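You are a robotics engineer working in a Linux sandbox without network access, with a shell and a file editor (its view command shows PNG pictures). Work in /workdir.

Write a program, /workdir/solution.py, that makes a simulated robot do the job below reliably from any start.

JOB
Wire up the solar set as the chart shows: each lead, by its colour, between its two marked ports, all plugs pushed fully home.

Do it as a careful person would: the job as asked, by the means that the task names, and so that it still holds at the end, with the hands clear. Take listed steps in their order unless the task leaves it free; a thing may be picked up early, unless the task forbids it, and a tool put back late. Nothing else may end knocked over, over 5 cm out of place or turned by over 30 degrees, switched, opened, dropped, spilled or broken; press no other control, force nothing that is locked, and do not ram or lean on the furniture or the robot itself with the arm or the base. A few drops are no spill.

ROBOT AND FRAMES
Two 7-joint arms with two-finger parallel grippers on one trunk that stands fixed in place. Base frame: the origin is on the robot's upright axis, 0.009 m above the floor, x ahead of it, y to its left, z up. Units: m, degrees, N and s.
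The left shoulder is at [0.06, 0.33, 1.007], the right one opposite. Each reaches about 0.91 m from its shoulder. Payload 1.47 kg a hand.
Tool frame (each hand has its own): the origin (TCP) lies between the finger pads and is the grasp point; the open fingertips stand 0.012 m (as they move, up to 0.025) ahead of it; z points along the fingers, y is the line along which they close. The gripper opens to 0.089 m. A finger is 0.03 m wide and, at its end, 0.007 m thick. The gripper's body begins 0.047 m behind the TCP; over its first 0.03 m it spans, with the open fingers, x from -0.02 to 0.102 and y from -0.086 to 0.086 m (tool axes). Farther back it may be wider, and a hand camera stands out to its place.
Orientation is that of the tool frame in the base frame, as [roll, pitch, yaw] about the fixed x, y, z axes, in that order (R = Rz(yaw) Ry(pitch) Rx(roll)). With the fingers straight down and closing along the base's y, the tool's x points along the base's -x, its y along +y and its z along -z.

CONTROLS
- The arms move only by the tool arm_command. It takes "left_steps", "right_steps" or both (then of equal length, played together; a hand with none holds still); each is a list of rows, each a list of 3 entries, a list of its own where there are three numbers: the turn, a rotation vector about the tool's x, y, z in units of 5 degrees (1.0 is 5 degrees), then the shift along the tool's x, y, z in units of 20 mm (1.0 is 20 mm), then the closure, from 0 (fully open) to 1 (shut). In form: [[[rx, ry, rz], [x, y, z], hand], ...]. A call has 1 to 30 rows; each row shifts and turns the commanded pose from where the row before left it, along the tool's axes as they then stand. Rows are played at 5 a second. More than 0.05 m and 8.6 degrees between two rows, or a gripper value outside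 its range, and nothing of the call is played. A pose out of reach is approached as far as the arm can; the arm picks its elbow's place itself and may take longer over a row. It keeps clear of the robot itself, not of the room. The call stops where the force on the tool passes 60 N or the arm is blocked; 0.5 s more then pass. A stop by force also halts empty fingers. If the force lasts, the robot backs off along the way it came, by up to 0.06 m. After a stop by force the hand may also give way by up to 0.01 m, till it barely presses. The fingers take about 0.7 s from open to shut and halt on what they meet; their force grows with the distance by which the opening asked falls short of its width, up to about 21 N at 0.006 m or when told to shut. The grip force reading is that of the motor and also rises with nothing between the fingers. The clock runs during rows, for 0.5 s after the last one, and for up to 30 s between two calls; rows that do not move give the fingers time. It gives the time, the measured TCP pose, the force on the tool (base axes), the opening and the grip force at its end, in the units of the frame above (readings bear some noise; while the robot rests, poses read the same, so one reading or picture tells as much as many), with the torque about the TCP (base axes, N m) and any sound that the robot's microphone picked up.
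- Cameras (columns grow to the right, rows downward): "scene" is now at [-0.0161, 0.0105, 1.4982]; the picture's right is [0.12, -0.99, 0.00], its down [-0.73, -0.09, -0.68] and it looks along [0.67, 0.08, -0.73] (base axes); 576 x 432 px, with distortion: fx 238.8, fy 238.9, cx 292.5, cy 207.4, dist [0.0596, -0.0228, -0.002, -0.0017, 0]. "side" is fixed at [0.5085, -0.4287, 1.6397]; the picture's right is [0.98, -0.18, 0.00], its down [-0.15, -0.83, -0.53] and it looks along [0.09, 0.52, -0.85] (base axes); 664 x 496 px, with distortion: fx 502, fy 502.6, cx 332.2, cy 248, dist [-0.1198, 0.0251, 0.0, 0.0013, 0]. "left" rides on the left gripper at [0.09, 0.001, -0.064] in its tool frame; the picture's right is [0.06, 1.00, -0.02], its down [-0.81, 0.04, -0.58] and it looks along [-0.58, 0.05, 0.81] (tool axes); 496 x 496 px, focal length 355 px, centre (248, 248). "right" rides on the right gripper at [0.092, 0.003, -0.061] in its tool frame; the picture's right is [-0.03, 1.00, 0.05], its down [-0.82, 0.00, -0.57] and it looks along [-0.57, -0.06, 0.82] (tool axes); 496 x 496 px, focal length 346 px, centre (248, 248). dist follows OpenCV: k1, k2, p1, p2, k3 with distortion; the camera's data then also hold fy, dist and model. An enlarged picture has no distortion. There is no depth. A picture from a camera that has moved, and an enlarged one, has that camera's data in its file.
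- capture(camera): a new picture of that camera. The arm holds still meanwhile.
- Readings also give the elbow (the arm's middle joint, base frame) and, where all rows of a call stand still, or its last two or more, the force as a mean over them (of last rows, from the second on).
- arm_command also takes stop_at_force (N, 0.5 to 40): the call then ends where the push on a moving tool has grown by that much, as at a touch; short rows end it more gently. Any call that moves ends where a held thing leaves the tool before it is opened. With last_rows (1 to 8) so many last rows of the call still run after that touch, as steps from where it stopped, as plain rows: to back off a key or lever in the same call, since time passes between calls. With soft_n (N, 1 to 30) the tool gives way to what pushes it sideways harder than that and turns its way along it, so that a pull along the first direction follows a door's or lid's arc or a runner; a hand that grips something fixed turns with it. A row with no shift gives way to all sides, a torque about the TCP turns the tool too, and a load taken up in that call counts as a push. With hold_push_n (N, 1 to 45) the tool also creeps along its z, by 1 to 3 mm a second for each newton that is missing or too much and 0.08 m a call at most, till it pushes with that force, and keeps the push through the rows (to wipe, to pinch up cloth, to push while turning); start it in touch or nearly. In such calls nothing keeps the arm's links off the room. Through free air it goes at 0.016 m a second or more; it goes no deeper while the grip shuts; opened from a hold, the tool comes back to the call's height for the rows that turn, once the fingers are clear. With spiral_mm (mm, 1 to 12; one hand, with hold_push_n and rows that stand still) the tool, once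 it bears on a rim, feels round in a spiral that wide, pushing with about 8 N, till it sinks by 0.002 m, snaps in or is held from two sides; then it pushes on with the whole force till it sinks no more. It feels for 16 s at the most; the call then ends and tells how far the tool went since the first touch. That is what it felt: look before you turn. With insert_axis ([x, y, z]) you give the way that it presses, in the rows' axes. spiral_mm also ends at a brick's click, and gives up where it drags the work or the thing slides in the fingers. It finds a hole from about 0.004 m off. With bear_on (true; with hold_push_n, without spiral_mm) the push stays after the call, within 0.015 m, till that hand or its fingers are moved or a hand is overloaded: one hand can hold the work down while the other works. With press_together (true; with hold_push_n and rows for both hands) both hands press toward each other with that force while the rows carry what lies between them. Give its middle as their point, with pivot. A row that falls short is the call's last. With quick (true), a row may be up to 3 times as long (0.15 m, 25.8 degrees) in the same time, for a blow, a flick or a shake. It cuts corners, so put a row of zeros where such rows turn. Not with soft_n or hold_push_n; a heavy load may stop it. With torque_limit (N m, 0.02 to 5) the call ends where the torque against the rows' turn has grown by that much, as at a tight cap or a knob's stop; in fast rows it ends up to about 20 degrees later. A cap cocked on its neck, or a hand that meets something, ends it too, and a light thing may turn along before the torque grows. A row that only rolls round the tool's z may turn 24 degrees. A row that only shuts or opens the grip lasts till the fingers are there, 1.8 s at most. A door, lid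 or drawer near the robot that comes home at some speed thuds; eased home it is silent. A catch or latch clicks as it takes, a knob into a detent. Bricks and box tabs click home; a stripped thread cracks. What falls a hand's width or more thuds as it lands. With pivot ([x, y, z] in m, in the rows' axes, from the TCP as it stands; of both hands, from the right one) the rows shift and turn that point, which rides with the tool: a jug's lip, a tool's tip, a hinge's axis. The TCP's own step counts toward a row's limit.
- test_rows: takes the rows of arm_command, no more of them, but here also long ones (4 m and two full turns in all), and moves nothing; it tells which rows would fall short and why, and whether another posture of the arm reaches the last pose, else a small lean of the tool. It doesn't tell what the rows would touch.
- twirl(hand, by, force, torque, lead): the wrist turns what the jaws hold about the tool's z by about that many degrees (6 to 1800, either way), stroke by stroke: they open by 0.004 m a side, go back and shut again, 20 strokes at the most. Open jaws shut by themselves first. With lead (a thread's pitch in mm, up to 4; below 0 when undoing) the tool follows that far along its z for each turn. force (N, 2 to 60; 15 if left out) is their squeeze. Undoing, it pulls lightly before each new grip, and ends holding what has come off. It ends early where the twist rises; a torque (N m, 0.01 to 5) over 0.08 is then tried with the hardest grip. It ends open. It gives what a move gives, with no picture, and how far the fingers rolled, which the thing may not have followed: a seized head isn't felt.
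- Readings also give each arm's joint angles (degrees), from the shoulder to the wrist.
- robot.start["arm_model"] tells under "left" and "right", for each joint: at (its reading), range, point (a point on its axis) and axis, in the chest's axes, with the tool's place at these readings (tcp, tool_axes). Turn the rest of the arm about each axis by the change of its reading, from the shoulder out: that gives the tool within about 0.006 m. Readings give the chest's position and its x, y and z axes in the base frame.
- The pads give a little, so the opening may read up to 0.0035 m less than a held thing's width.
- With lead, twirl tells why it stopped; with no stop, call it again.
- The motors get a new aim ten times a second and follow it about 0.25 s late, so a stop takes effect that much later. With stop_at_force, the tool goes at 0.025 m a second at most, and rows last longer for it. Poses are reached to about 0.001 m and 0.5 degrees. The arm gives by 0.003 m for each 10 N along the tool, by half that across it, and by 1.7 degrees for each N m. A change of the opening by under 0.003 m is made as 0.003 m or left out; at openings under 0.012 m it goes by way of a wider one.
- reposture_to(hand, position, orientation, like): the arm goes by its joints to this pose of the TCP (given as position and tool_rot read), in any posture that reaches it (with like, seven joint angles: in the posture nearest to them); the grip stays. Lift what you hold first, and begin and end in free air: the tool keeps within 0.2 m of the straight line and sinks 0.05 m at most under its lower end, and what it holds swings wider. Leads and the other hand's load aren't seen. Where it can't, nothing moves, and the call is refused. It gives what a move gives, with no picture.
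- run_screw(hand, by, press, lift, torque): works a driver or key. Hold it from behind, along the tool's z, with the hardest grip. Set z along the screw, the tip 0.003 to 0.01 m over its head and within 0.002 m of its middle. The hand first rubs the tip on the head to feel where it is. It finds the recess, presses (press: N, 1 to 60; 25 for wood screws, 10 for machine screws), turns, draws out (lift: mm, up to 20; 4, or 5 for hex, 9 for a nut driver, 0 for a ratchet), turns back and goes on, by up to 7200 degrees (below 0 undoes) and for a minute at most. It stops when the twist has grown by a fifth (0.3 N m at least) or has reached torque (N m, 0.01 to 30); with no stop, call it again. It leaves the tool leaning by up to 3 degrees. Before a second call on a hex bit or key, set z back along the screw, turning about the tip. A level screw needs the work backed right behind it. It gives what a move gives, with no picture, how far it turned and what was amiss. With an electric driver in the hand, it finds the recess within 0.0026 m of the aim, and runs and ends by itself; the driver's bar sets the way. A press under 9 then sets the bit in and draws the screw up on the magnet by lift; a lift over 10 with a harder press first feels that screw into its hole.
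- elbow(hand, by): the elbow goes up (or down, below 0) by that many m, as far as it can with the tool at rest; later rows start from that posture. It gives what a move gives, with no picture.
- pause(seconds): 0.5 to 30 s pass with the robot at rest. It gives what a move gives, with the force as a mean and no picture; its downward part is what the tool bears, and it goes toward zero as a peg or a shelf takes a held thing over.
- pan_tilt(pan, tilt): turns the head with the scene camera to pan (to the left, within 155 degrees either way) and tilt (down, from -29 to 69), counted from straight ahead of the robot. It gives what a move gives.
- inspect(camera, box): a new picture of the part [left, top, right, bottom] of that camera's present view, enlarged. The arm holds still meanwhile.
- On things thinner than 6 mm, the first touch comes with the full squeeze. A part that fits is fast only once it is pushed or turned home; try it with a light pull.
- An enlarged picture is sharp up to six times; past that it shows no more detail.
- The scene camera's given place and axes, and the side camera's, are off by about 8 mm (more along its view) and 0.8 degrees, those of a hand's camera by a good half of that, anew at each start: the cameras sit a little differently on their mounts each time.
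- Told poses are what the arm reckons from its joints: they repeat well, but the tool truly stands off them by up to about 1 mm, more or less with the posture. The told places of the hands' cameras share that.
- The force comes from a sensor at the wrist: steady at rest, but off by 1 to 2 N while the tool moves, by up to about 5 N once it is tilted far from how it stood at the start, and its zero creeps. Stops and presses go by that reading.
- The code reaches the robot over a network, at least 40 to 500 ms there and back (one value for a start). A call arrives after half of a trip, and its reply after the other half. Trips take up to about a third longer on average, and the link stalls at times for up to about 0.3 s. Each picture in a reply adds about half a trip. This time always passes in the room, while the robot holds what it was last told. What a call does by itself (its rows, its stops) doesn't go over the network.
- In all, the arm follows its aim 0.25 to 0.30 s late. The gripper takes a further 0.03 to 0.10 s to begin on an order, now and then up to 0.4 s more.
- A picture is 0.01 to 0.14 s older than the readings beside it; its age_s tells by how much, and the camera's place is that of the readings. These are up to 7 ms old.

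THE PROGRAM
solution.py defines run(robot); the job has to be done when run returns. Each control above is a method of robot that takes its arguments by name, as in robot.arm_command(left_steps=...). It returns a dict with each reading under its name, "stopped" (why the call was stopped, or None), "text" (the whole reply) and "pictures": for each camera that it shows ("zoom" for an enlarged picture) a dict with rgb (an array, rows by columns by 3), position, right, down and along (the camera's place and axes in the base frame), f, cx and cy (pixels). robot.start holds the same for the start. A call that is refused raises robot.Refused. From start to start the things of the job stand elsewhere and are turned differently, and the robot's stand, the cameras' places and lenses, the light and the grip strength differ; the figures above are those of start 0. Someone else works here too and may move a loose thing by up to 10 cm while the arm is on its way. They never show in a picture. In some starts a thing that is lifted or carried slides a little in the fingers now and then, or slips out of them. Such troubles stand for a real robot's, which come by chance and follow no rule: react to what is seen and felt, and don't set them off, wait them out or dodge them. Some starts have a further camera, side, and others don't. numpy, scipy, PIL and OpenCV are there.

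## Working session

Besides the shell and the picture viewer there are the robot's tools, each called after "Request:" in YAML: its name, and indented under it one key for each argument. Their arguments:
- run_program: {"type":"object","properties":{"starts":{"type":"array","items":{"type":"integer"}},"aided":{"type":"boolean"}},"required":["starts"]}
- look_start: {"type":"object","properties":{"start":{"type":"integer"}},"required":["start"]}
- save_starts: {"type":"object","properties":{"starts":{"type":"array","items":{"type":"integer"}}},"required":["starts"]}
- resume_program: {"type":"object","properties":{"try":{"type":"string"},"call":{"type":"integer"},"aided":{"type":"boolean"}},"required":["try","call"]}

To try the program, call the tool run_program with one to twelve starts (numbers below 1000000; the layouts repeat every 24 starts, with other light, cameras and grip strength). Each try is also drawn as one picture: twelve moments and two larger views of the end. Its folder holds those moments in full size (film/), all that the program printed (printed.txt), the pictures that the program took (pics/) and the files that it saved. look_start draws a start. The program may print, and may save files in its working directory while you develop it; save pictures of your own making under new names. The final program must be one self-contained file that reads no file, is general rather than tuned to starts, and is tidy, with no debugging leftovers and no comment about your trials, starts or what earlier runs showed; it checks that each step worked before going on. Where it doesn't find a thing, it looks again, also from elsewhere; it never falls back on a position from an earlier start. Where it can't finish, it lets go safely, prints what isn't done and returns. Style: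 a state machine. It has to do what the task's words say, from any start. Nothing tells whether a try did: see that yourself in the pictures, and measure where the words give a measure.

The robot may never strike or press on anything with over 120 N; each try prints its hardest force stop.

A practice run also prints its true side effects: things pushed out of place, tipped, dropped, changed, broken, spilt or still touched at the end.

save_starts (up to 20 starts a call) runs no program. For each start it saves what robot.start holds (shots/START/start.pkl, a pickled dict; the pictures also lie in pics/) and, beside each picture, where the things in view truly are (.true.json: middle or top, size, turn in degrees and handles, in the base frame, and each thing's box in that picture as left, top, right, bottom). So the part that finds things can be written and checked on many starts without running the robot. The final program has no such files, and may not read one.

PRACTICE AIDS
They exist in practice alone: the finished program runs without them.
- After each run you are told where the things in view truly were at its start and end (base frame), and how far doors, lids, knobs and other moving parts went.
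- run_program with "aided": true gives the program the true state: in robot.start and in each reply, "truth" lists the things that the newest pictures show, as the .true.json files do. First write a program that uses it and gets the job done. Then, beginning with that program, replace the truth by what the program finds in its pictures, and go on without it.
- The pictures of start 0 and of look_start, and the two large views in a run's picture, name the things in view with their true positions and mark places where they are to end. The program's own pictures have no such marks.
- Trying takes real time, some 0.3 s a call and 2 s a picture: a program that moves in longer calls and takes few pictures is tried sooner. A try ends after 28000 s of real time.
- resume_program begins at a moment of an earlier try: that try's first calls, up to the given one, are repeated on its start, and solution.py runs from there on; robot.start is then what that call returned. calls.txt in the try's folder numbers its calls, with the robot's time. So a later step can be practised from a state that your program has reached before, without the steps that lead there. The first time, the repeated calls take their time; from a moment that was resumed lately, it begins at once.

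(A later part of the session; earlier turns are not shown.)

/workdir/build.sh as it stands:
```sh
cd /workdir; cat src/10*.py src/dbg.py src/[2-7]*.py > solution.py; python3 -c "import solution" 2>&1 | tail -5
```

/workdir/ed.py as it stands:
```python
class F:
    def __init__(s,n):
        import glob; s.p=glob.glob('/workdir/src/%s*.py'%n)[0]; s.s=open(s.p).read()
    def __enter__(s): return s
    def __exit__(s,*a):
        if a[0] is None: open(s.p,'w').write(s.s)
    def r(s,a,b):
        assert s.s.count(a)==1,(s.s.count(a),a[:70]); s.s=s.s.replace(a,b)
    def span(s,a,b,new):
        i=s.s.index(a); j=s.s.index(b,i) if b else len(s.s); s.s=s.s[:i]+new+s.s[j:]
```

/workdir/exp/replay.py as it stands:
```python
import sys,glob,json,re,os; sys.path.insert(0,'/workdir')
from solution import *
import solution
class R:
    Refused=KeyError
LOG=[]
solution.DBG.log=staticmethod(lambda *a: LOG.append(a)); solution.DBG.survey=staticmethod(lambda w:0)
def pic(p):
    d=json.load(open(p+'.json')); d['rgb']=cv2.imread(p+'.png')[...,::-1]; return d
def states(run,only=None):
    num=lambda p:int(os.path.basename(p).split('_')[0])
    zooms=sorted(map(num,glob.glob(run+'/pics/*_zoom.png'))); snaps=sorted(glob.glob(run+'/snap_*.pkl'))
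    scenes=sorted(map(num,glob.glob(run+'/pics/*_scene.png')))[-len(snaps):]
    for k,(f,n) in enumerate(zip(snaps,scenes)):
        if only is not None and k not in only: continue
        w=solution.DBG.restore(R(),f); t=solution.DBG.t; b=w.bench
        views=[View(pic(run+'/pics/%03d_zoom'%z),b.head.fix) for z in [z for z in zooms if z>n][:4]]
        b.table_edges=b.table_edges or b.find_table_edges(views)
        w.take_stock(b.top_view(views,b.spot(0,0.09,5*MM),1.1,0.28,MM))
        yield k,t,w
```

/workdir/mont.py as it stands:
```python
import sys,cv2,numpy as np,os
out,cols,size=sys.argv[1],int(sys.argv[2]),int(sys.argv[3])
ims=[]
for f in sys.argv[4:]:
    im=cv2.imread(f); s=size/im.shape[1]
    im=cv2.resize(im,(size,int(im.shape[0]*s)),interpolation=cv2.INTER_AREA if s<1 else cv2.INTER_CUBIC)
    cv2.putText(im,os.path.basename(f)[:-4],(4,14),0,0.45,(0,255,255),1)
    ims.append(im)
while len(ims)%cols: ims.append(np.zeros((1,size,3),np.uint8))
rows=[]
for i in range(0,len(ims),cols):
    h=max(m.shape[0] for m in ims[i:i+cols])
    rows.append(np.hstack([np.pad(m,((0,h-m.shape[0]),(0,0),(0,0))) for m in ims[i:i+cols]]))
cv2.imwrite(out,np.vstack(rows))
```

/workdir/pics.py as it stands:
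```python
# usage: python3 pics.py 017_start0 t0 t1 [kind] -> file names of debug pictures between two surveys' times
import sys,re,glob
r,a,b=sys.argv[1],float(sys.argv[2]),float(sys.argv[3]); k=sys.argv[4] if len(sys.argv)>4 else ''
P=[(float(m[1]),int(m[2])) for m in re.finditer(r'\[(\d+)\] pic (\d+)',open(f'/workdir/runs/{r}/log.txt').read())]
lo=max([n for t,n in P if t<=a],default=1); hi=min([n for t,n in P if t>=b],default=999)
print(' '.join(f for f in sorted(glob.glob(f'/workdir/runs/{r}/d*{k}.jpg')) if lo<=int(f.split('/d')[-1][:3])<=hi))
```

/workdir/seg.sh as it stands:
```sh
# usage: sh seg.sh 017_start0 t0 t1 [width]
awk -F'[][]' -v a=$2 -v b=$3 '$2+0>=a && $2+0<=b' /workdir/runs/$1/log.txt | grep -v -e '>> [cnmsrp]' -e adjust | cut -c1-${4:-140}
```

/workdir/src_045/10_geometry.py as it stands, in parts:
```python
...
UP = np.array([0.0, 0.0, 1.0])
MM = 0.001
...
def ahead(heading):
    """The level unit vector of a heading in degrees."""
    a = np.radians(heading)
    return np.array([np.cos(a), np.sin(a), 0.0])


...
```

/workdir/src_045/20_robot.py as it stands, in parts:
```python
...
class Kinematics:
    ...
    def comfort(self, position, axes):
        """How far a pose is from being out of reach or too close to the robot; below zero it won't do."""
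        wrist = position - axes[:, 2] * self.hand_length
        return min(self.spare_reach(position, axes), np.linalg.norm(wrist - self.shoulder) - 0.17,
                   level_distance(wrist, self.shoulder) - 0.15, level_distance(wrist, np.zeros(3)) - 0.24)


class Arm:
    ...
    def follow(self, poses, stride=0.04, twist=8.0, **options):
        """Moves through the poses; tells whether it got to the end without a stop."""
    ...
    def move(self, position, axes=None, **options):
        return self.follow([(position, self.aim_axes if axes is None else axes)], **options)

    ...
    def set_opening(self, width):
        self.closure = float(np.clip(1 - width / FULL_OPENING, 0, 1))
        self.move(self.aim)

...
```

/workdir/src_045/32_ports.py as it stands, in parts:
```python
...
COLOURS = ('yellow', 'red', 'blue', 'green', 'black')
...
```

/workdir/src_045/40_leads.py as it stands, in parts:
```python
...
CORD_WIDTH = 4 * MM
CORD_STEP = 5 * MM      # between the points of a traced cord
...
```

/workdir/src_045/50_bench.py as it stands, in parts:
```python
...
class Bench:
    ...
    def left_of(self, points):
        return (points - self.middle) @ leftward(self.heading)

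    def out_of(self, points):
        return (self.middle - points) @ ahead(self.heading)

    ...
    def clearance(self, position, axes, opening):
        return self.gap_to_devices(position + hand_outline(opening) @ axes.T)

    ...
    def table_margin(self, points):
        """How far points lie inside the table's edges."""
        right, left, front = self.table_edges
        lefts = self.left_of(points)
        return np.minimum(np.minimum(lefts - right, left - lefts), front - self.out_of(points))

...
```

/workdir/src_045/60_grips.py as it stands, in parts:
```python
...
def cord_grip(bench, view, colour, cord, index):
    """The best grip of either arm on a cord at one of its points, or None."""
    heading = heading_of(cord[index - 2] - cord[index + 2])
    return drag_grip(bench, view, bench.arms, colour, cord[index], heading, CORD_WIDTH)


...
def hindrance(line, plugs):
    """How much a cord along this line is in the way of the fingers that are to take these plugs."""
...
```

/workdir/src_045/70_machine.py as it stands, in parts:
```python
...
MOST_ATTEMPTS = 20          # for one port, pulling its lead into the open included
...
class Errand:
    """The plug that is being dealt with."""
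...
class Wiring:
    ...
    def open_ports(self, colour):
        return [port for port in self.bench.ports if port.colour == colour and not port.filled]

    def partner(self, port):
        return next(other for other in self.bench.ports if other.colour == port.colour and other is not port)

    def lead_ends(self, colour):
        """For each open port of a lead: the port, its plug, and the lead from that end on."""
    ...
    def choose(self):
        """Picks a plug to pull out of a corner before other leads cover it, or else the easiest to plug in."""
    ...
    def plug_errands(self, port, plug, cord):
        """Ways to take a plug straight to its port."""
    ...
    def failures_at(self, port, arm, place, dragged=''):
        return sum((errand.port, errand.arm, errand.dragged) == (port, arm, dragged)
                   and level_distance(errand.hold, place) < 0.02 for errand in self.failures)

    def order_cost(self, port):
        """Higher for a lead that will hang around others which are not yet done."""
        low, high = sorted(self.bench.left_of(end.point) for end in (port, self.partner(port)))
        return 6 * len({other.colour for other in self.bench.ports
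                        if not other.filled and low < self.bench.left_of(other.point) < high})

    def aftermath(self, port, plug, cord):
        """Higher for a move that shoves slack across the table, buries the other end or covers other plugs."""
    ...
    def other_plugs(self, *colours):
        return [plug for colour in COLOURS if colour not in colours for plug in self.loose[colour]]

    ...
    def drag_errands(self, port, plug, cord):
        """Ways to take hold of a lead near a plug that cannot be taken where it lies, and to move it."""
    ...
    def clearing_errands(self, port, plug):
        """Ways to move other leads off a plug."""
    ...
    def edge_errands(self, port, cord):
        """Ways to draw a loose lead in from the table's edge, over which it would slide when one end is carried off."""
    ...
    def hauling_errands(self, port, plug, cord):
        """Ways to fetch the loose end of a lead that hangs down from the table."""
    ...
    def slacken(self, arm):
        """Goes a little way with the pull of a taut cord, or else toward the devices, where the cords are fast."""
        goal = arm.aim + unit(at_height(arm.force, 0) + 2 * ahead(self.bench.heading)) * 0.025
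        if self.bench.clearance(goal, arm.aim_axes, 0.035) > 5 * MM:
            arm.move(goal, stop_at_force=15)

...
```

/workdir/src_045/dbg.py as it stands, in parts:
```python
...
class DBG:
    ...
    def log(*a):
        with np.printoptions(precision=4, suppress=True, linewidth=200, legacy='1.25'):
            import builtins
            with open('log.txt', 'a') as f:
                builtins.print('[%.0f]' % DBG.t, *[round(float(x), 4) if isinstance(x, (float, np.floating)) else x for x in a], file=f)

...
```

```bash
cd /workdir && sh seg.sh 045_start93 528 660 330 | grep -v "choose \["; sh seg.sh 045_start93 924 1030 200 | grep -v "choose \["
```

```text
[528] pic 17
[528] >> drag_lead ('CAMP LANTERN POWER', 'left')
[540] drag green False False [-0.0977  0.1891  0.006 ] [-0.0977  0.1441  0.006 ] turn 0 skew 0 tilt 20 crowd 36
[549] touch 1.1082 0.7437 [-0.2 -0.2  0.5] True
[552] drag width 0.0029 [-0.1 -0.2 -0.1]
[557] >> leave_lead 
[568] pic 19
[568] >> drag_lead ('CAMP LANTERN POWER', 'left')
[580] drag green False False [-0.094   0.1872  0.006 ] [-0.214  0.132  0.006] turn 35 skew 0 tilt 20 crowd 0
[582] test_rows left hand would fall short: row 11, 12, 13 (row 11: the arm is stretched; short by 0.01 m and 5.0 degrees; no clear posture reaches the last pose from here; it does with the tool turned by [-26.0, -13.0, -7.0] degrees about the base axes)
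[586] test_rows left hand would fall short: row 14, 15, 16 (row 14: the arm is stretched; short by 0.009 m and 4.0 degrees; no clear posture reaches the last pose from here; it does with the tool turned by [-26.0, -13.0, -7.0] degrees about the base axes)
[586] test_rows left hand would fall short: row 14, 15, 16 (row 14: the arm is stretched; short by 0.009 m and 4.0 degrees; no clear posture reaches the last pose from here; it does with the tool turned by [-26.0, -13.0, -7.0] degrees about the base axes)
[586] SETBACK the left arm cannot follow the way
[589] pic 21
[589] >> drag_lead ('CAMP LANTERN POWER', 'left')
[601] drag green False False [-0.0873  0.179   0.006 ] [-0.1173  0.127   0.006 ] turn 35 skew 0 tilt 40 crowd 0
[603] test_rows left hand would fall short: row 17 (row 17: the arm is stretched; short by 0.007 m and 8.0 degrees; no clear posture reaches the last pose from here; it does with the tool turned by [-9.0, -21.0, -19.0] degrees about the base axes)
[606] MSG left ['left hand out of reach, approached as far as the arm can: row 10 (row 10: the arm is stretched; short by 0.012 m and 0.0 degrees)'] [ 0.5712 -0.0563  0.9805] [-0.2  0.  -0.4] 0.0168
[611] test_rows left hand would fall short: row 15 (row 15: the arm is stretched; short by 0.007 m and 6.0 degrees; no clear posture reaches the last pose from here; it does with the tool turned by [-9.0, -21.0, -19.0] degrees about the base axes)
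[611] test_rows left hand would fall short: row 15 (row 15: the arm is stretched; short by 0.007 m and 6.0 degrees; no clear posture reaches the last pose from here; it does with the tool turned by [-9.0, -21.0, -19.0] degrees about the base axes)
[611] SETBACK the left arm cannot follow the way
[614] pic 23
[614] >> drag_lead ('CAMP LANTERN POWER', 'left')
[626] drag green False False [-0.0968  0.1904  0.006 ] [-0.2168  0.1352  0.006 ] turn 35 skew 0 tilt 20 crowd 0
[628] test_rows left hand would fall short: row 11, 12, 13 (row 11: the arm is stretched; short by 0.01 m and 5.0 degrees; no clear posture reaches the last pose from here; it does with the tool turned by [-26.0, -14.0, -7.0] degrees about the base axes)
[632] test_rows left hand would fall short: row 14, 15, 16 (row 14: the arm is stretched; short by 0.01 m and 5.0 degrees; no clear posture reaches the last pose from here; it does with the tool turned by [-26.0, -14.0, -7.0] degrees about the base axes)
[632] test_rows left hand would fall short: row 14, 15, 16 (row 14: the arm is stretched; short by 0.01 m and 5.0 degrees; no clear posture reaches the last pose from here; it does with the tool turned by [-26.0, -14.0, -7.0] degrees about the base axes)
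[632] SETBACK the left arm cannot follow the way
[635] pic 25
[635] >> drag_lead ('CAMP LANTERN POWER', 'left')
[647] drag green False False [-0.0868  0.1781  0.006 ] [-0.1168  0.1262  0.006 ] turn 35 skew 0 tilt 40 crowd 0
[649] test_rows left hand would fall short: row 17 (row 17: the arm is stretched; short by 0.007 m and 7.0 degrees; no clear posture reaches the last pose from here; it does with the tool turned by [-9.0, -21.0, -19.0] degrees about the base axes)
[652] MSG left ['left hand out of reach, approached as far as the arm can: row 10 (row 10: the arm is stretched; short by 0.008 m and 0.0 degrees)'] [ 0.5705 -0.056   0.9853] [-0.3 -0.3 -0.1] 0.0168
[657] test_rows left hand would fall short: row 15 (row 15: the arm is stretched; short by 0.008 m and 7.0 degrees; no clear posture reaches the last pose from here; it does with the tool turned by [-9.0, -21.0, -19.0] degrees about the base axes)
[657] test_rows left hand would fall short: row 15 (row 15: the arm is stretched; short by 0.008 m and 7.0 degrees; no clear posture reaches the last pose from here; it does with the tool turned by [-9.0, -21.0, -19.0] degrees about the base axes)
[657] SETBACK the left arm cannot follow the way
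[660] pic 27
[924] pic 39
[924] >> haul_lead ('CAMP LANTERN POWER', 'right')
[940] touch -2.5543 0.7408 [ 0.5 -0.1  0. ] True
[954] MSG right ['heard: thud, thud, thud, thud'] [ 0.5546 -0.3039  0.7692] [ 0.5  1.1 -0.6] 0.0501
[954] STOP {'stop_at_force': 6} [ 0.5546 -0.3039  0.7692] [ 0.5  1.1 -0.6] stopped in row 20 (right hand): the force on the tool changed by as mu
[956] SETBACK the green lead did not come along
[967] pic 40
[967] >> drag_lead ('CHARGE CONTROLLER SOLAR', 'left')
[976] drag yellow False False [0.3178 0.1641 0.006 ] [0.4378 0.1166 0.006 ] turn 35 skew 0 tilt 20 crowd 0
[988] touch 0.2582 0.7436 [-0.2 -0.1  0.1] True
[990] drag width 0.0029 [-0.1  0.2 -0.1]
[998] >> leave_lead 
[1004] STOP {'stop_at_force': 8} [0.6111 0.4368 0.8464] [ 1.7 -1.8 -2.1] stopped in row 3 (left hand): the force on the tool changed by as much
[1013] MSG left ['stopped in row 9 (left hand): the arm was blocked; the commanded pose is now the measured one'] [0.623  0.3986 0.9071] [  9.1  -4.7 -18.2] 0.0123
[1013] STOP {} [0.623  0.3986 0.9071] [  9.1  -4.7 -18.2] stopped in row 9 (left hand): the arm was blocked; the commanded pose 
[1015] MSG left ['stopped (left hand): the held thing left the tool; the commanded pose is now the measured one'] [0.616  0.4253 0.9901] [0.9 3.1 7.3] 0.0104
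[1017] pic 42
[1017] >> drag_lead ('CHARGE CONTROLLER SOLAR', 'left')
[1027] drag yellow False False [0.3418 0.1819 0.006 ] [0.4318 0.1159 0.006 ] turn 35 skew 0 tilt 20 crowd 0
```

```bash
cd /workdir && for r in runs/0{31,32,35,37,43,45}_*; do awk -v r=$r '/>> /{s=$3} /STOP|MSG.*(blocked|thud|pop|left the tool)/{print substr(r,6), s, substr($0,1,120)}' $r/log.txt; done | cut -c1-150 | head -90
```

```text
031_start44 drag_lead [1150] STOP {'stop_at_force': 9} [0.5916 0.2667 0.8622] [ 4.4  1.6 -2.7] stopped in row 3 (left hand): the force on the 
031_start44 drag_lead [1216] STOP {'stop_at_force': 7} [0.5941 0.2503 0.7877] [0.8 0.3 1.2] stopped in row 3 (left hand): the force on the too
031_start44 recover [1223] STOP {'stop_at_force': 9} [0.5933 0.2449 0.8262] [ 4.1  2.4 -0.2] stopped in row 2 (left hand): the force on the 
031_start44 recover [1231] MSG left ['heard: pop'] [0.5574 0.2569 0.8722] [-1.1  0.   1.2] 0.0348
031_start55 carry_plug [423] STOP {'stop_at_force': 8} [0.6345 0.2357 0.8265] [ 2.   3.6 -1.3] stopped in row 14 (left hand): the force on the 
031_start55 recover [426] STOP {'stop_at_force': 8} [0.6225 0.2425 0.8307] [ 2.8  3.5 -1.9] stopped in row 2 (left hand): the force on the t
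031_start55 recover [429] STOP {'stop_at_force': 5} [0.625  0.2425 0.7923] [1.7 2.2 1.7] stopped in row 2 (left hand): the force on the tool
031_start60 drag_lead [705] STOP {'stop_at_force': 7} [ 0.5597 -0.4059  0.7843] [ 2.1 -0.4 -0.5] stopped in row 2 (right hand): the force on t
031_start60 drag_lead [1000] STOP {'stop_at_force': 7} [0.5959 0.021  0.7804] [ 0.3 -0.4 -0.2] stopped in row 2 (left hand): the force on the 
031_start60 drag_lead [1117] STOP {'stop_at_force': 7} [ 0.6117 -0.0438  0.7837] [ 3.4 -2.4 -1. ] stopped in row 2 (left hand): the force on t
031_start60 drag_lead [1151] STOP {'stop_at_force': 7} [ 0.5942 -0.0202  0.7836] [ 4.  -3.1 -0.9] stopped in row 2 (left hand): the force on t
031_start60 drag_lead [1188] STOP {'stop_at_force': 7} [0.6147 0.1922 0.7872] [ 2.8 -0.2  0.3] stopped in row 3 (left hand): the force on the 
032_start64 press_plug [1472] MSG right ['heard: pop'] [ 0.6303 -0.2657  0.7832] [-6.3 -0.1 -0.1] 0.0021
032_start65 carry_plug [1683] STOP {'stop_at_force': 8} [0.6613 0.2734 0.8221] [ 2.3  3.4 -1.8] stopped in row 12 (left hand): the force on the
032_start65 recover [1687] STOP {'stop_at_force': 8} [0.6505 0.2803 0.8259] [ 4.4  4.3 -2.4] stopped in row 2 (left hand): the force on the 
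032_start65 recover [1690] STOP {'stop_at_force': 5} [0.6523 0.2793 0.7933] [1.6 2.4 0.6] stopped in row 2 (left hand): the force on the too
032_start65 drag_lead [1753] STOP {'stop_at_force': 7} [0.6099 0.2915 0.7869] [ 2.4  0.3 -0.6] stopped in row 2 (left hand): the force on the 
032_start66 drag_lead [1175] STOP {'stop_at_force': 7} [ 0.2597 -0.6051  0.7935] [ 2.3 -0.9 -1.5] stopped in row 2 (right hand): the force on 
035_start64 push_plug [624] MSG right ['stopped in row 2 (right hand): the arm was blocked (hand on something outside); the commanded pose is 
035_start64 push_plug [624] STOP {} [ 0.6424 -0.2529  0.8008] [-2.9 -0.9 -0.1] stopped in row 2 (right hand): the arm was blocked (hand on som
035_start64 drag_lead [1415] STOP {'stop_at_force': 7} [ 0.5453 -0.3191  0.7827] [ 3.5 -2.  -0.2] stopped in row 3 (right hand): the force on 
035_start64 drag_lead [1456] STOP {'stop_at_force': 7} [ 0.5249 -0.2398  0.7854] [ 3.3 -2.3  0.8] stopped in row 7 (right hand): the force on 
035_start64 recover [1463] STOP {'stop_at_force': 9} [ 0.5207 -0.2426  0.821 ] [ 5.2  0.3 -1. ] stopped in row 2 (right hand): the force on 
035_start64 recover [1467] STOP {'stop_at_force': 9} [ 0.5167 -0.2361  0.8079] [ 8.1 -2.6 -1.2] stopped in row 1 (right hand): the force on 
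035_start64 recover [1469] STOP {'stop_at_force': 9} [ 0.518  -0.2411  0.8072] [ 8.  -0.6 -0.7] stopped in row 1 (right hand): the force on 
035_start64 survey [1474] STOP {} [ 0.5352 -0.243   0.8859] [ 15.8  -0.2 -12.3] stopped in row 9 (right hand): the force on the tool passed
037_start62 drag_lead [1198] STOP {'stop_at_force': 7} [0.5412 0.2799 0.7849] [-0.3  0.6 -0.1] stopped in row 3 (left hand): the force on the 
037_start62 press_plug [1367] MSG left ['stopped in row 2 (left hand): the arm was blocked; the commanded pose is now the measured one'] [0.651
037_start62 press_plug [1367] STOP {} [0.6515 0.2244 0.7929] [-1.3  1.2  1. ] stopped in row 2 (left hand): the arm was blocked; the commanded 
037_start68 drag_lead [1735] STOP {'stop_at_force': 7} [0.6574 0.1669 0.7836] [ 0.1  1.5 -1. ] stopped in row 3 (left hand): the force on the 
037_start69 drag_lead [683] STOP {} [0.5638 0.2887 0.7721] [ 1.1 -0.7  0.6] stopped in row 1 (left hand): the force on the tool passed its lim
037_start69 drag_lead [684] STOP {'stop_at_force': 7} [0.5635 0.2904 0.7733] [-0.1  1.7 -2.7] stopped in row 1 (left hand): the force on the t
037_start69 recover [687] STOP {'stop_at_force': 5} [0.5822 0.3066 0.7721] [-0.7  1.  -1.7] stopped in row 1 (left hand): the force on the t
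037_start75 leave_lead [1206] STOP {'stop_at_force': 8} [ 0.5692 -0.2671  0.8528] [ 0.9  0.7 -0.2] stopped in row 3 (right hand): the force on 
043_start74 push_plug [1231] MSG left ['stopped in row 2 (left hand): the arm was blocked; the commanded pose is now the measured one'] [0.629
043_start74 push_plug [1231] STOP {} [0.6291 0.4166 0.7954] [-4.5 -1.6  1.4] stopped in row 2 (left hand): the arm was blocked; the commanded 
043_start77 drag_lead [582] STOP {'stop_at_force': 7} [ 0.3938 -0.5575  0.7753] [ 2.  -0.9  0.3] stopped in row 6 (right hand): the force on t
043_start77 drag_lead [978] STOP {'stop_at_force': 7} [ 0.6538 -0.102   0.7814] [ 4.4  0.1 -0.2] stopped in row 9 (right hand): the force on t
043_start79 survey [929] MSG left ['heard: thud'] [0.5794 0.2437 0.9956] [-0.7 -0.1 -0.8] 0.0169
043_start79 leave_lead [967] STOP {'stop_at_force': 8} [0.565  0.325  0.8793] [-0.4 -0.7 -1.4] stopped in row 3 (left hand): the force on the t
043_start84 drag_lead [286] STOP {'stop_at_force': 7} [ 0.5645 -0.209   0.785 ] [ 0.2 -2.9  0.3] stopped in row 5 (right hand): the force on t
043_start84 press_plug [1086] STOP {'stop_at_force': 5} [ 0.6335 -0.3342  0.8088] [-1.3  0.8  0.7] stopped in row 1 (right hand): the force on 
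043_start88 drag_lead [874] STOP {'stop_at_force': 7} [ 0.5561 -0.3551  0.7838] [ 2.4  1.8 -0.2] stopped in row 5 (right hand): the force on t
043_start88 drag_lead [912] STOP {'stop_at_force': 7} [ 0.5669 -0.3656  0.7852] [ 2.7  2.1 -0.5] stopped in row 3 (right hand): the force on t
043_start88 recover [918] STOP {'stop_at_force': 8} [ 0.5657 -0.3665  0.8146] [ 2.5  2.7 -1.8] stopped in row 2 (right hand): the force on t
043_start88 drag_lead [981] STOP {'stop_at_force': 7} [0.6082 0.0911 0.7831] [ 2.  -2.  -0.4] stopped in row 3 (right hand): the force on the 
043_start88 recover [986] STOP {'stop_at_force': 8} [0.6089 0.0812 0.8107] [ 1.9 -1.  -2.6] stopped in row 2 (right hand): the force on the 
043_start88 recover [995] STOP {'stop_at_force': 10} [0.6124 0.0633 0.847 ] [ 0.5 -0.2 -1.5] stopped in row 3 (right hand): the force on the
043_start88 recover [1168] STOP {'stop_at_force': 5} [0.6457 0.1388 0.7726] [0. 0. 0.] stopped in row 2 (left hand): the force on the tool c
043_start92 drag_lead [467] STOP {'stop_at_force': 5} [0.6471 0.5128 0.7937] [-0.5 -0.3  2.3] stopped in row 1 (left hand): the force on the t
043_start92 leave_lead [510] STOP {'stop_at_force': 8} [0.5892 0.4265 0.8293] [ 3.6  1.2 -1.8] stopped in row 2 (left hand): the force on the t
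043_start92 carry_plug [763] STOP {'stop_at_force': 8} [0.6379 0.3618 0.8242] [ 1.2  4.  -1.6] stopped in row 12 (left hand): the force on the 
043_start92 drag_lead [1467] STOP {'stop_at_force': 7} [0.6198 0.2653 0.7882] [ 2.1  0.3 -0.1] stopped in row 2 (left hand): the force on the 
045_start77 drag_lead [622] STOP {'stop_at_force': 7} [ 0.3985 -0.5797  0.7761] [ 2.  -0.1  0.9] stopped in row 4 (right hand): the force on t
045_start77 drag_lead [953] STOP {'stop_at_force': 7} [ 0.6717 -0.074   0.7805] [ 3.2 -0.5 -0.2] stopped in row 11 (right hand): the force on 
045_start81 leave_lead [575] MSG left ['heard: thud, thud'] [0.5632 0.0225 0.8764] [ 0.  -0.2  0.2] 0.0165
045_start81 drag_lead [799] STOP {'stop_at_force': 7} [0.5778 0.062  0.7847] [ 2.7 -2.8 -0.1] stopped in row 6 (left hand): the force on the t
045_start81 recover [808] STOP {'stop_at_force': 8} [0.5871 0.0439 0.8658] [ 1.3 -1.2 -2.1] stopped in row 4 (left hand): the force on the t
045_start81 drag_lead [851] STOP {'stop_at_force': 7} [0.5994 0.1088 0.7837] [ 1.8 -3.6 -0.3] stopped in row 7 (left hand): the force on the t
045_start93 haul_lead [954] MSG right ['heard: thud, thud, thud, thud'] [ 0.5546 -0.3039  0.7692] [ 0.5  1.1 -0.6] 0.0501
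045_start93 haul_lead [954] STOP {'stop_at_force': 6} [ 0.5546 -0.3039  0.7692] [ 0.5  1.1 -0.6] stopped in row 20 (right hand): the force on 
045_start93 leave_lead [1004] STOP {'stop_at_force': 8} [0.6111 0.4368 0.8464] [ 1.7 -1.8 -2.1] stopped in row 3 (left hand): the force on the 
045_start93 survey [1013] MSG left ['stopped in row 9 (left hand): the arm was blocked; the commanded pose is now the measured one'] [0.623
045_start93 survey [1013] STOP {} [0.623  0.3986 0.9071] [  9.1  -4.7 -18.2] stopped in row 9 (left hand): the arm was blocked; the command
045_start93 survey [1015] MSG left ['stopped (left hand): the held thing left the tool; the commanded pose is now the measured one'] [0.616
045_start93 leave_lead [1053] STOP {'stop_at_force': 8} [0.6071 0.432  0.8748] [ 1.4 -1.  -2.1] stopped in row 3 (left hand): the force on the 
045_start93 press_plug [1460] STOP {'stop_at_force': 5} [0.6937 0.3769 0.8065] [-1.4 -0.8  2.1] stopped in row 1 (left hand): the force on the 
```

```bash
cd /workdir && python3 - <<'E'
from ed import F
with F('70') as f:
    f.span('''        """Picks a plug to pull out''', '''        DBG.log('choose\'''', '''        """Saves a lead from sliding off the table, or frees a cornered plug, or else picks the easiest to plug in."""
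        bench, errands = self.bench, []
        for colour in COLOURS:
            ends = self.lead_ends(colour)
            in_peril = len(self.open_ports(colour)) == 2 and any(at_edge(bench, plug, cord) for _, plug, cord in ends)
            for port, plug, cord in (end for end in ends if end[0].attempts < MOST_ATTEMPTS):
                errands += self.edge_errands(port, plug, cord, in_peril) + self.hauling_errands(port, plug, cord)
                errands += (self.plug_errands(port, plug, cord, in_peril)
                            or self.drag_errands(port, plug, cord) + self.clearing_errands(port, plug))
''')
    f.r('''    def plug_errands(self, port, plug, cord):
        """Ways to take a plug straight to its port."""
        errands = []
        for arm in self.bench.arms:
''','''    def plug_errands(self, port, plug, cord, in_peril):
        """Ways to take a plug straight to its port; once that is done, its lead can no longer fall."""
        errands = []
        if not plug.score and at_edge(self.bench, plug, cord):
            return []
        for arm in self.bench.arms:
''')
    f.r("grip.cost += self.order_cost(port) + self.aftermath(port, plug, cord) + doubts","grip.cost += (-20 if in_peril else self.order_cost(port)) + self.aftermath(port, plug, cord) + doubts")
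    f.span("    def edge_errands(", "    def hauling_errands", '''    def edge_errands(self, port, plug, cord, in_peril):
        """Ways to draw a loose lead in from the table's front edge, over which it would slide at the next nudge."""
        bench, errands = self.bench, []
        margins = bench.table_edges[2] - bench.out_of(cord)
        half = len(cord) // 2 + 1
        if self.partner(port).filled or len(cord) < 30 or margins[:half].min() > BRINK or port.attempts > 5:
            return []
        urgency = 8 if in_peril else 4 if np.sum(margins < BRINK) * CORD_STEP > 0.08 else 1 - self.order_cost(port)
        shift = ahead(bench.heading) * (0.045 if bench.table_margin(plug.middle) > -0.02 else 0.1)
        for i in (i for i in range(10, half) if 0.01 < margins[i] < 0.02):
            grip = cord_grip(bench, self.view, port.colour, cord, i)
            if grip:
                grip.cost += (2 * hindrance(cord[i - 10:i + 10] + shift, self.other_plugs(port.colour))
                              + 4 * self.failures_at(port, grip.arm, cord[i], port.colour) - urgency)
                errands.append(Errand(port, grip, None, cord[i], port.colour, (shift, 0.0)))
        return errands

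''')
    f.r('''        swing = Rotation.from_euler('z', np.clip(turn - skew, -55, 55), degrees=True).as_matrix()
        goal = point + shift + swing @ (grip.position - point) + UP * (3 * MM + CORD_WIDTH * grip.raised)
        axes = swing @ grip.axes
''','''        for share in (1, 0.5, 0):       # of the turn, as far as the arm reaches
            swing = Rotation.from_euler('z', share * np.clip(turn - skew, -55, 55), degrees=True).as_matrix()
            goal = point + shift + swing @ (grip.position - point) + UP * (3 * MM + CORD_WIDTH * grip.raised)
            axes = swing @ grip.axes
            if arm.kinematics.comfort(goal, axes) > 5 * MM:
                break
''')
    f.r('''        """Opens the fingers and draws them up from among the cords, yielding to any that clings to them."""''','''        """Opens the fingers, wider once they are over the cords, and draws them up, yielding to a cord that clings."""''')
    f.r('''            if arm.follow([(low, axes), (high, axes)], stop_at_force=8 + 2 * attempt):
                return
            self.slacken(arm)
            arm.set_opening((0.012, 0.035)[attempt % 2])
''','''            if arm.move(low, axes, stop_at_force=8 + 2 * attempt):
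                if not attempt and bench.clearance(low, axes, 0.06) > 5 * MM:
                    arm.set_opening(0.06)
                if arm.move(high, stop_at_force=8 + 2 * attempt):
                    return
            self.slacken(arm)
            arm.set_opening(0.02 if arm.width > 0.03 else 0.035)
''')
with F('60') as f:
    f.r('''CROWDED = 25 ''','''BRINK = 8 * MM              # from the table's edge, within which a lead is about to slide off
CROWDED = 25 ''')
    f.r('''def nears_edge(''','''def at_edge(bench, plug, cord):
    """Whether a plug, or the beginning of its cord as far as that is seen, is about to slide off the table."""
    return bench.table_margin(np.vstack([plug.middle, cord[:1]])).min() < BRINK


def nears_edge(''')
with F('dbg') as f:
    f.r('''NO_EDGE = False


''','')
E
sh build.sh; cat > exp/choice.py <<'E'
import sys; sys.path.insert(0,'/workdir/exp')
from replay import *
for a in sys.argv[1:]:
    run,ks=a.split(':')
    for k,t,w in states('/workdir/runs/'+run,[int(x) for x in ks.split(',')]):
        LOG.clear(); w.choose()
        L=sorted([a for a in LOG if a[0]=='choose'][0][1],key=lambda e:e[-1])
        print(run,k,' '.join('%s/%s/%s/%s:%.1f'%(e[0][:3],*e[1:]) for e in L[:6]))
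E
python3 exp/choice.py 045_start81:0,1,2,3,7,8 045_start93:5,6,7,8,13,16,17 043_start92:0,1 043_start80:0,2,3 043_start87:0 045_start74:0,3 2>&1 | tail -30
```

```text
045_start81 0 yel/SOLAR/l/yel:-2.3 yel/SOLAR/l/yel:-2.2 bla/POWER/r/P:-2.2 yel/SOLAR/l/yel:-2.1 bla/USB/l/P:-2.1 bla/USB/l/bla:-2.1
045_start81 1 bla/POWER/r/P:-2.2 bla/POWER/r/bla:-2.1 bla/USB/l/P:-2.1 bla/USB/l/bla:-2.1 blu/FAN/r/blu:-2.0 blu/FAN/r/blu:-2.0
045_start81 2 blu/FAN/r/blu:-2.0 blu/FAN/r/blu:-2.0 blu/FAN/r/blu:-2.0 blu/FAN/r/blu:-2.0 yel/OUT/l/yel:-1.8 yel/OUT/l/yel:-1.8
045_start81 3 blu/FAN/r/blu:0.0 blu/FAN/r/blu:0.0 blu/FAN/r/blu:0.0 blu/FAN/r/blu:0.0 blu/FAN/r/blu:0.0 bla/USB/r/T:1.3
045_start81 7 blu/POWER/r/T:-18.3 yel/SOLAR/l/T:-2.0 blu/FAN/r/blu:-1.4 blu/FAN/r/blu:-1.4 blu/FAN/r/blu:-1.4 blu/FAN/r/blu:-1.4
045_start81 8 blu/POWER/r/T:-18.2 blu/FAN/r/blu:-1.5 blu/FAN/r/blu:-1.4 blu/FAN/r/blu:-1.4 blu/FAN/r/blu:-1.4 blu/FAN/r/blu:-1.4
045_start93 5 bla/POWER/r/T:3.1 red/CHARGE/l/T:7.3 yel/OUT/l/T:7.6 bla/USB/r/T:11.7 yel/SOLAR/l/T:12.1 red/BATTERY/l/red:12.5
045_start93 6 blu/FAN/l/T:-14.1 blu/FAN/r/T:-12.2 gre/LAMP/r/T:-11.1 gre/LAMP/l/T:-9.0 blu/POWER/l/blu:-6.9 blu/POWER/l/blu:-5.8
045_start93 7 gre/LAMP/r/T:-15.6 blu/FAN/l/T:-15.5 blu/FAN/r/T:-13.6 gre/LAMP/l/T:-13.5 blu/POWER/l/blu:-8.0 blu/POWER/l/blu:-8.0
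045_start93 8 gre/LAMP/r/T:-15.4 gre/LAMP/l/T:-13.3 gre/POWER/l/gre:-4.0 gre/POWER/l/gre:-3.7 gre/POWER/l/gre:-3.7 gre/POWER/l/gre:-0.8
045_start93 13 gre/POWER/l/gre:4.0 gre/POWER/l/gre:4.0 gre/LAMP/l/red:5.0 gre/LAMP/l/red:5.1 gre/LAMP/l/red:5.4 gre/LAMP/l/red:5.6
045_start93 16 gre/LAMP/l/T:-19.2 gre/LAMP/r/T:-19.2 gre/POWER/l/gre:-3.8 gre/POWER/l/gre:0.7 gre/POWER/l/gre:2.0 yel/SOLAR/l/T:2.3
045_start93 17 blu/POWER/r/T:-19.2 blu/FAN/l/T:-16.1 blu/FAN/r/T:-14.4 gre/POWER/r/H:-3.6 gre/POWER/l/H:-1.9 yel/SOLAR/l/T:2.2
043_start92 0 gre/LAMP/r/T:-13.4 gre/LAMP/l/T:-12.6 gre/POWER/r/gre:-2.2 gre/POWER/r/gre:-2.2 bla/POWER/l/bla:-2.2 bla/POWER/l/bla:-2.2
043_start92 1 gre/LAMP/r/T:-13.4 gre/LAMP/l/T:-12.6 gre/POWER/r/gre:-2.2 gre/POWER/r/gre:-2.2 gre/POWER/r/gre:-2.1 bla/POWER/l/T:1.2
043_start80 0 yel/OUT/r/T:-20.0 yel/SOLAR/r/T:-17.0 bla/USB/r/P:-2.2 bla/USB/r/bla:-2.2 bla/USB/r/bla:-2.1 red/BATTERY/r/red:-2.0
043_start80 2 yel/SOLAR/r/T:-18.1 yel/OUT/r/T:-16.3 bla/USB/r/T:0.3 red/CHARGE/r/T:0.6 bla/POWER/r/T:3.7 red/BATTERY/r/T:4.2
043_start80 3 yel/OUT/r/T:-20.0 yel/SOLAR/r/T:-13.7 bla/USB/r/T:0.3 red/BATTERY/r/T:1.5 bla/POWER/r/T:3.6 gre/LAMP/r/T:9.8
043_start87 0 bla/USB/l/P:-2.6 bla/USB/l/bla:-2.4 bla/USB/l/bla:-2.3 blu/FAN/l/blu:-1.8 blu/FAN/l/blu:-1.7 blu/FAN/l/blu:-1.6
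045_start74 0 blu/FAN/l/blu:-4.0 blu/FAN/l/blu:-4.0 blu/FAN/l/blu:-4.0 blu/FAN/l/blu:-4.0 bla/USB/l/bla:-2.5 bla/USB/l/bla:-2.5
045_start74 3 blu/FAN/l/blu:-3.8 blu/FAN/l/blu:-3.7 blu/FAN/l/blu:-3.7 blu/FAN/l/blu:-3.7 blu/FAN/l/blu:-3.6 bla/USB/l/T:2.1
```

```bash
cd /workdir && python3 - <<'E'
from ed import F
with F('70') as f:
    f.r("if not plug.score and at_edge(self.bench, plug, cord):","if not plug.score and self.bench.table_margin(plug.middle) < 0.015:")
    f.r('''        margins = bench.table_edges[2] - bench.out_of(cord)
        half = len(cord) // 2 + 1
''','''        margins, half = bench.front_margin(cord), len(cord) // 2 + 1
''')
    f.r("any(at_edge(bench, plug, cord) for _, plug, cord in ends)","any(on_brink(bench, plug, cord) for _, plug, cord in ends)")
with F('60') as f:
    f.r('''def at_edge(bench, plug, cord):
    """Whether a plug, or the beginning of its cord as far as that is seen, is about to slide off the table."""
    return bench.table_margin(''','''def on_brink(bench, plug, cord):
    """Whether a plug, or the beginning of its cord as far as that is seen, is about to slide off the table."""
    return bench.front_margin(''')
    f.r("# from the table's edge, within","# from the table's front edge, within")
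with F('50') as f:
    f.r('''    def table_margin(self, points):
        """How far points lie inside the table's edges."""
        right, left, front = self.table_edges
        lefts = self.left_of(points)
        return np.minimum(np.minimum(lefts - right, left - lefts), front - self.out_of(points))
''','''    def front_margin(self, points):
        return self.table_edges[2] - self.out_of(points)

    def table_margin(self, points):
        """How far points lie inside the table's edges."""
        right, left, _ = self.table_edges
        lefts = self.left_of(points)
        return np.minimum(np.minimum(lefts - right, left - lefts), self.front_margin(points))
''')
E
sh build.sh; python3 exp/choice.py 045_start81:7 043_start92:0 2>&1 | tail; sh seg.sh 045_start81 1300 1700 160 | grep -v "choose \[\|pic " | tail -22;  sh seg.sh 045_start93 1400 1700 160 | grep -v "choose \[\|pic " | tail -32
```

```text
045_start81 7 blu/POWER/r/T:-18.3 blu/FAN/r/blu:-1.4 blu/FAN/r/blu:-1.4 blu/FAN/r/blu:-1.4 blu/FAN/r/blu:-1.4 blu/FAN/r/blu:-1.4
043_start92 0 gre/POWER/r/gre:-2.2 gre/POWER/r/gre:-2.2 bla/POWER/l/bla:-2.2 bla/POWER/l/bla:-2.2 bla/POWER/l/bla:-2.2 gre/POWER/r/gre:-2.1
[1320] gap SOLAR PANEL OUT True 138.0 -0.297 False
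[1331] gap CHARGE CONTROLLER BATTERY True 140.0 -0.0527 False
[1342] gap HOUSE BATTERY CHARGE True 138.0 -0.201 False
[1352] gap HOUSE BATTERY LAMP True 138.0 -0.2885 False
[1374] gap HOUSE BATTERY USB True 143.0 1.8031 False
[1384] boot 0.0165 [ 1.2  1.1 -0.9]
[1398] push [-44.2  -0.2   0.4] []
[1401] pressed [2.0055 0.2619 0.702 ] []
[1417] gap HOUSE BATTERY USB True 140.0 0.0868 False
[1427] gap WEATHER RADIO POWER True 139.0 -0.0913 False
[1438] gap CAMP LANTERN POWER True 140.0 0.1127 False
[1459] gap HOUSE BATTERY LAMP True 140.0 0.1108 False
[1466] >> finish 
[1466] END [2, 5, 1, 1, 1, 1, 1, 7, 1, 0] [1, 1, 1, 1, 0, 1, 1, 1, 1, 0] 65.0573
[1401] >> look_again 
[1404] >> look_again 
[1408] >> look_again 
[1417] >> look_again 
[1424] >> look_again 
[1428] >> look_again 
[1432] >> look_again 
[1454] gap SOLAR PANEL OUT True 144.0 2.2865 False
[1460] STOP {'stop_at_force': 5} [0.6937 0.3769 0.8065] [-1.4 -0.8  2.1] stopped in row 1 (left hand): the force on the tool changed by as much
[1468] boot 0.0127 [-4.  -2.2  3.5]
[1483] push [-46.    5.    0.5] []
[1485] pressed [ 4.9053 -1.8013 -1.865 ] []
[1502] gap SOLAR PANEL OUT True 144.0 3.4015 False
[1511] boot 0.0088 [-0.3 -2.5 -0.2]
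[1524] push [-45.8   4.4  -0.6] []
[1526] pressed [ 4.2383 -1.7678  0.5211] []
[1543] gap SOLAR PANEL OUT True 143.0 6.3738 False
[1552] boot 0.004 [ 0.6 -0.4  0. ]
[1552] pressed [ 0.5942 -1.1166  0.0071] []
[1568] gap SOLAR PANEL OUT True 143.0 0.4105 False
[1578] gap CHARGE CONTROLLER SOLAR True 131.0 -1.4899 False
[1588] gap HOUSE BATTERY LAMP True 140.0 0.5924 False
[1611] gap HOUSE BATTERY USB True 33.0 0.1936 False
[1621] gap WEATHER RADIO POWER True 32.0 0.4708 False
[1628] >> finish 
[1628] END [1, 5, 2, 1, 0, 2, 2, 2, 9, 0] [1, 1, 0, 0, 0, 1, 1, 1, 1, 0] 92.7187
```

```bash
cd /workdir && python3 mont.py /tmp/m.png 6 260 $(python3 pics.py 045_start93 1432 1640 | tr ' ' '\n' | grep near | tail -8) $(python3 pics.py 045_start93 800 848 | tr ' ' '\n' | grep near | tail -3); grep -n "gap SOLAR PANEL" runs/045_start93/log.txt
```

```text
207:[840] gap SOLAR PANEL OUT True 138.0 -1.1236 True
378:[1454] gap SOLAR PANEL OUT True 144.0 2.2865 False
385:[1502] gap SOLAR PANEL OUT True 144.0 3.4015 False
391:[1543] gap SOLAR PANEL OUT True 143.0 6.3738 False
396:[1568] gap SOLAR PANEL OUT True 143.0 0.4105 False
```

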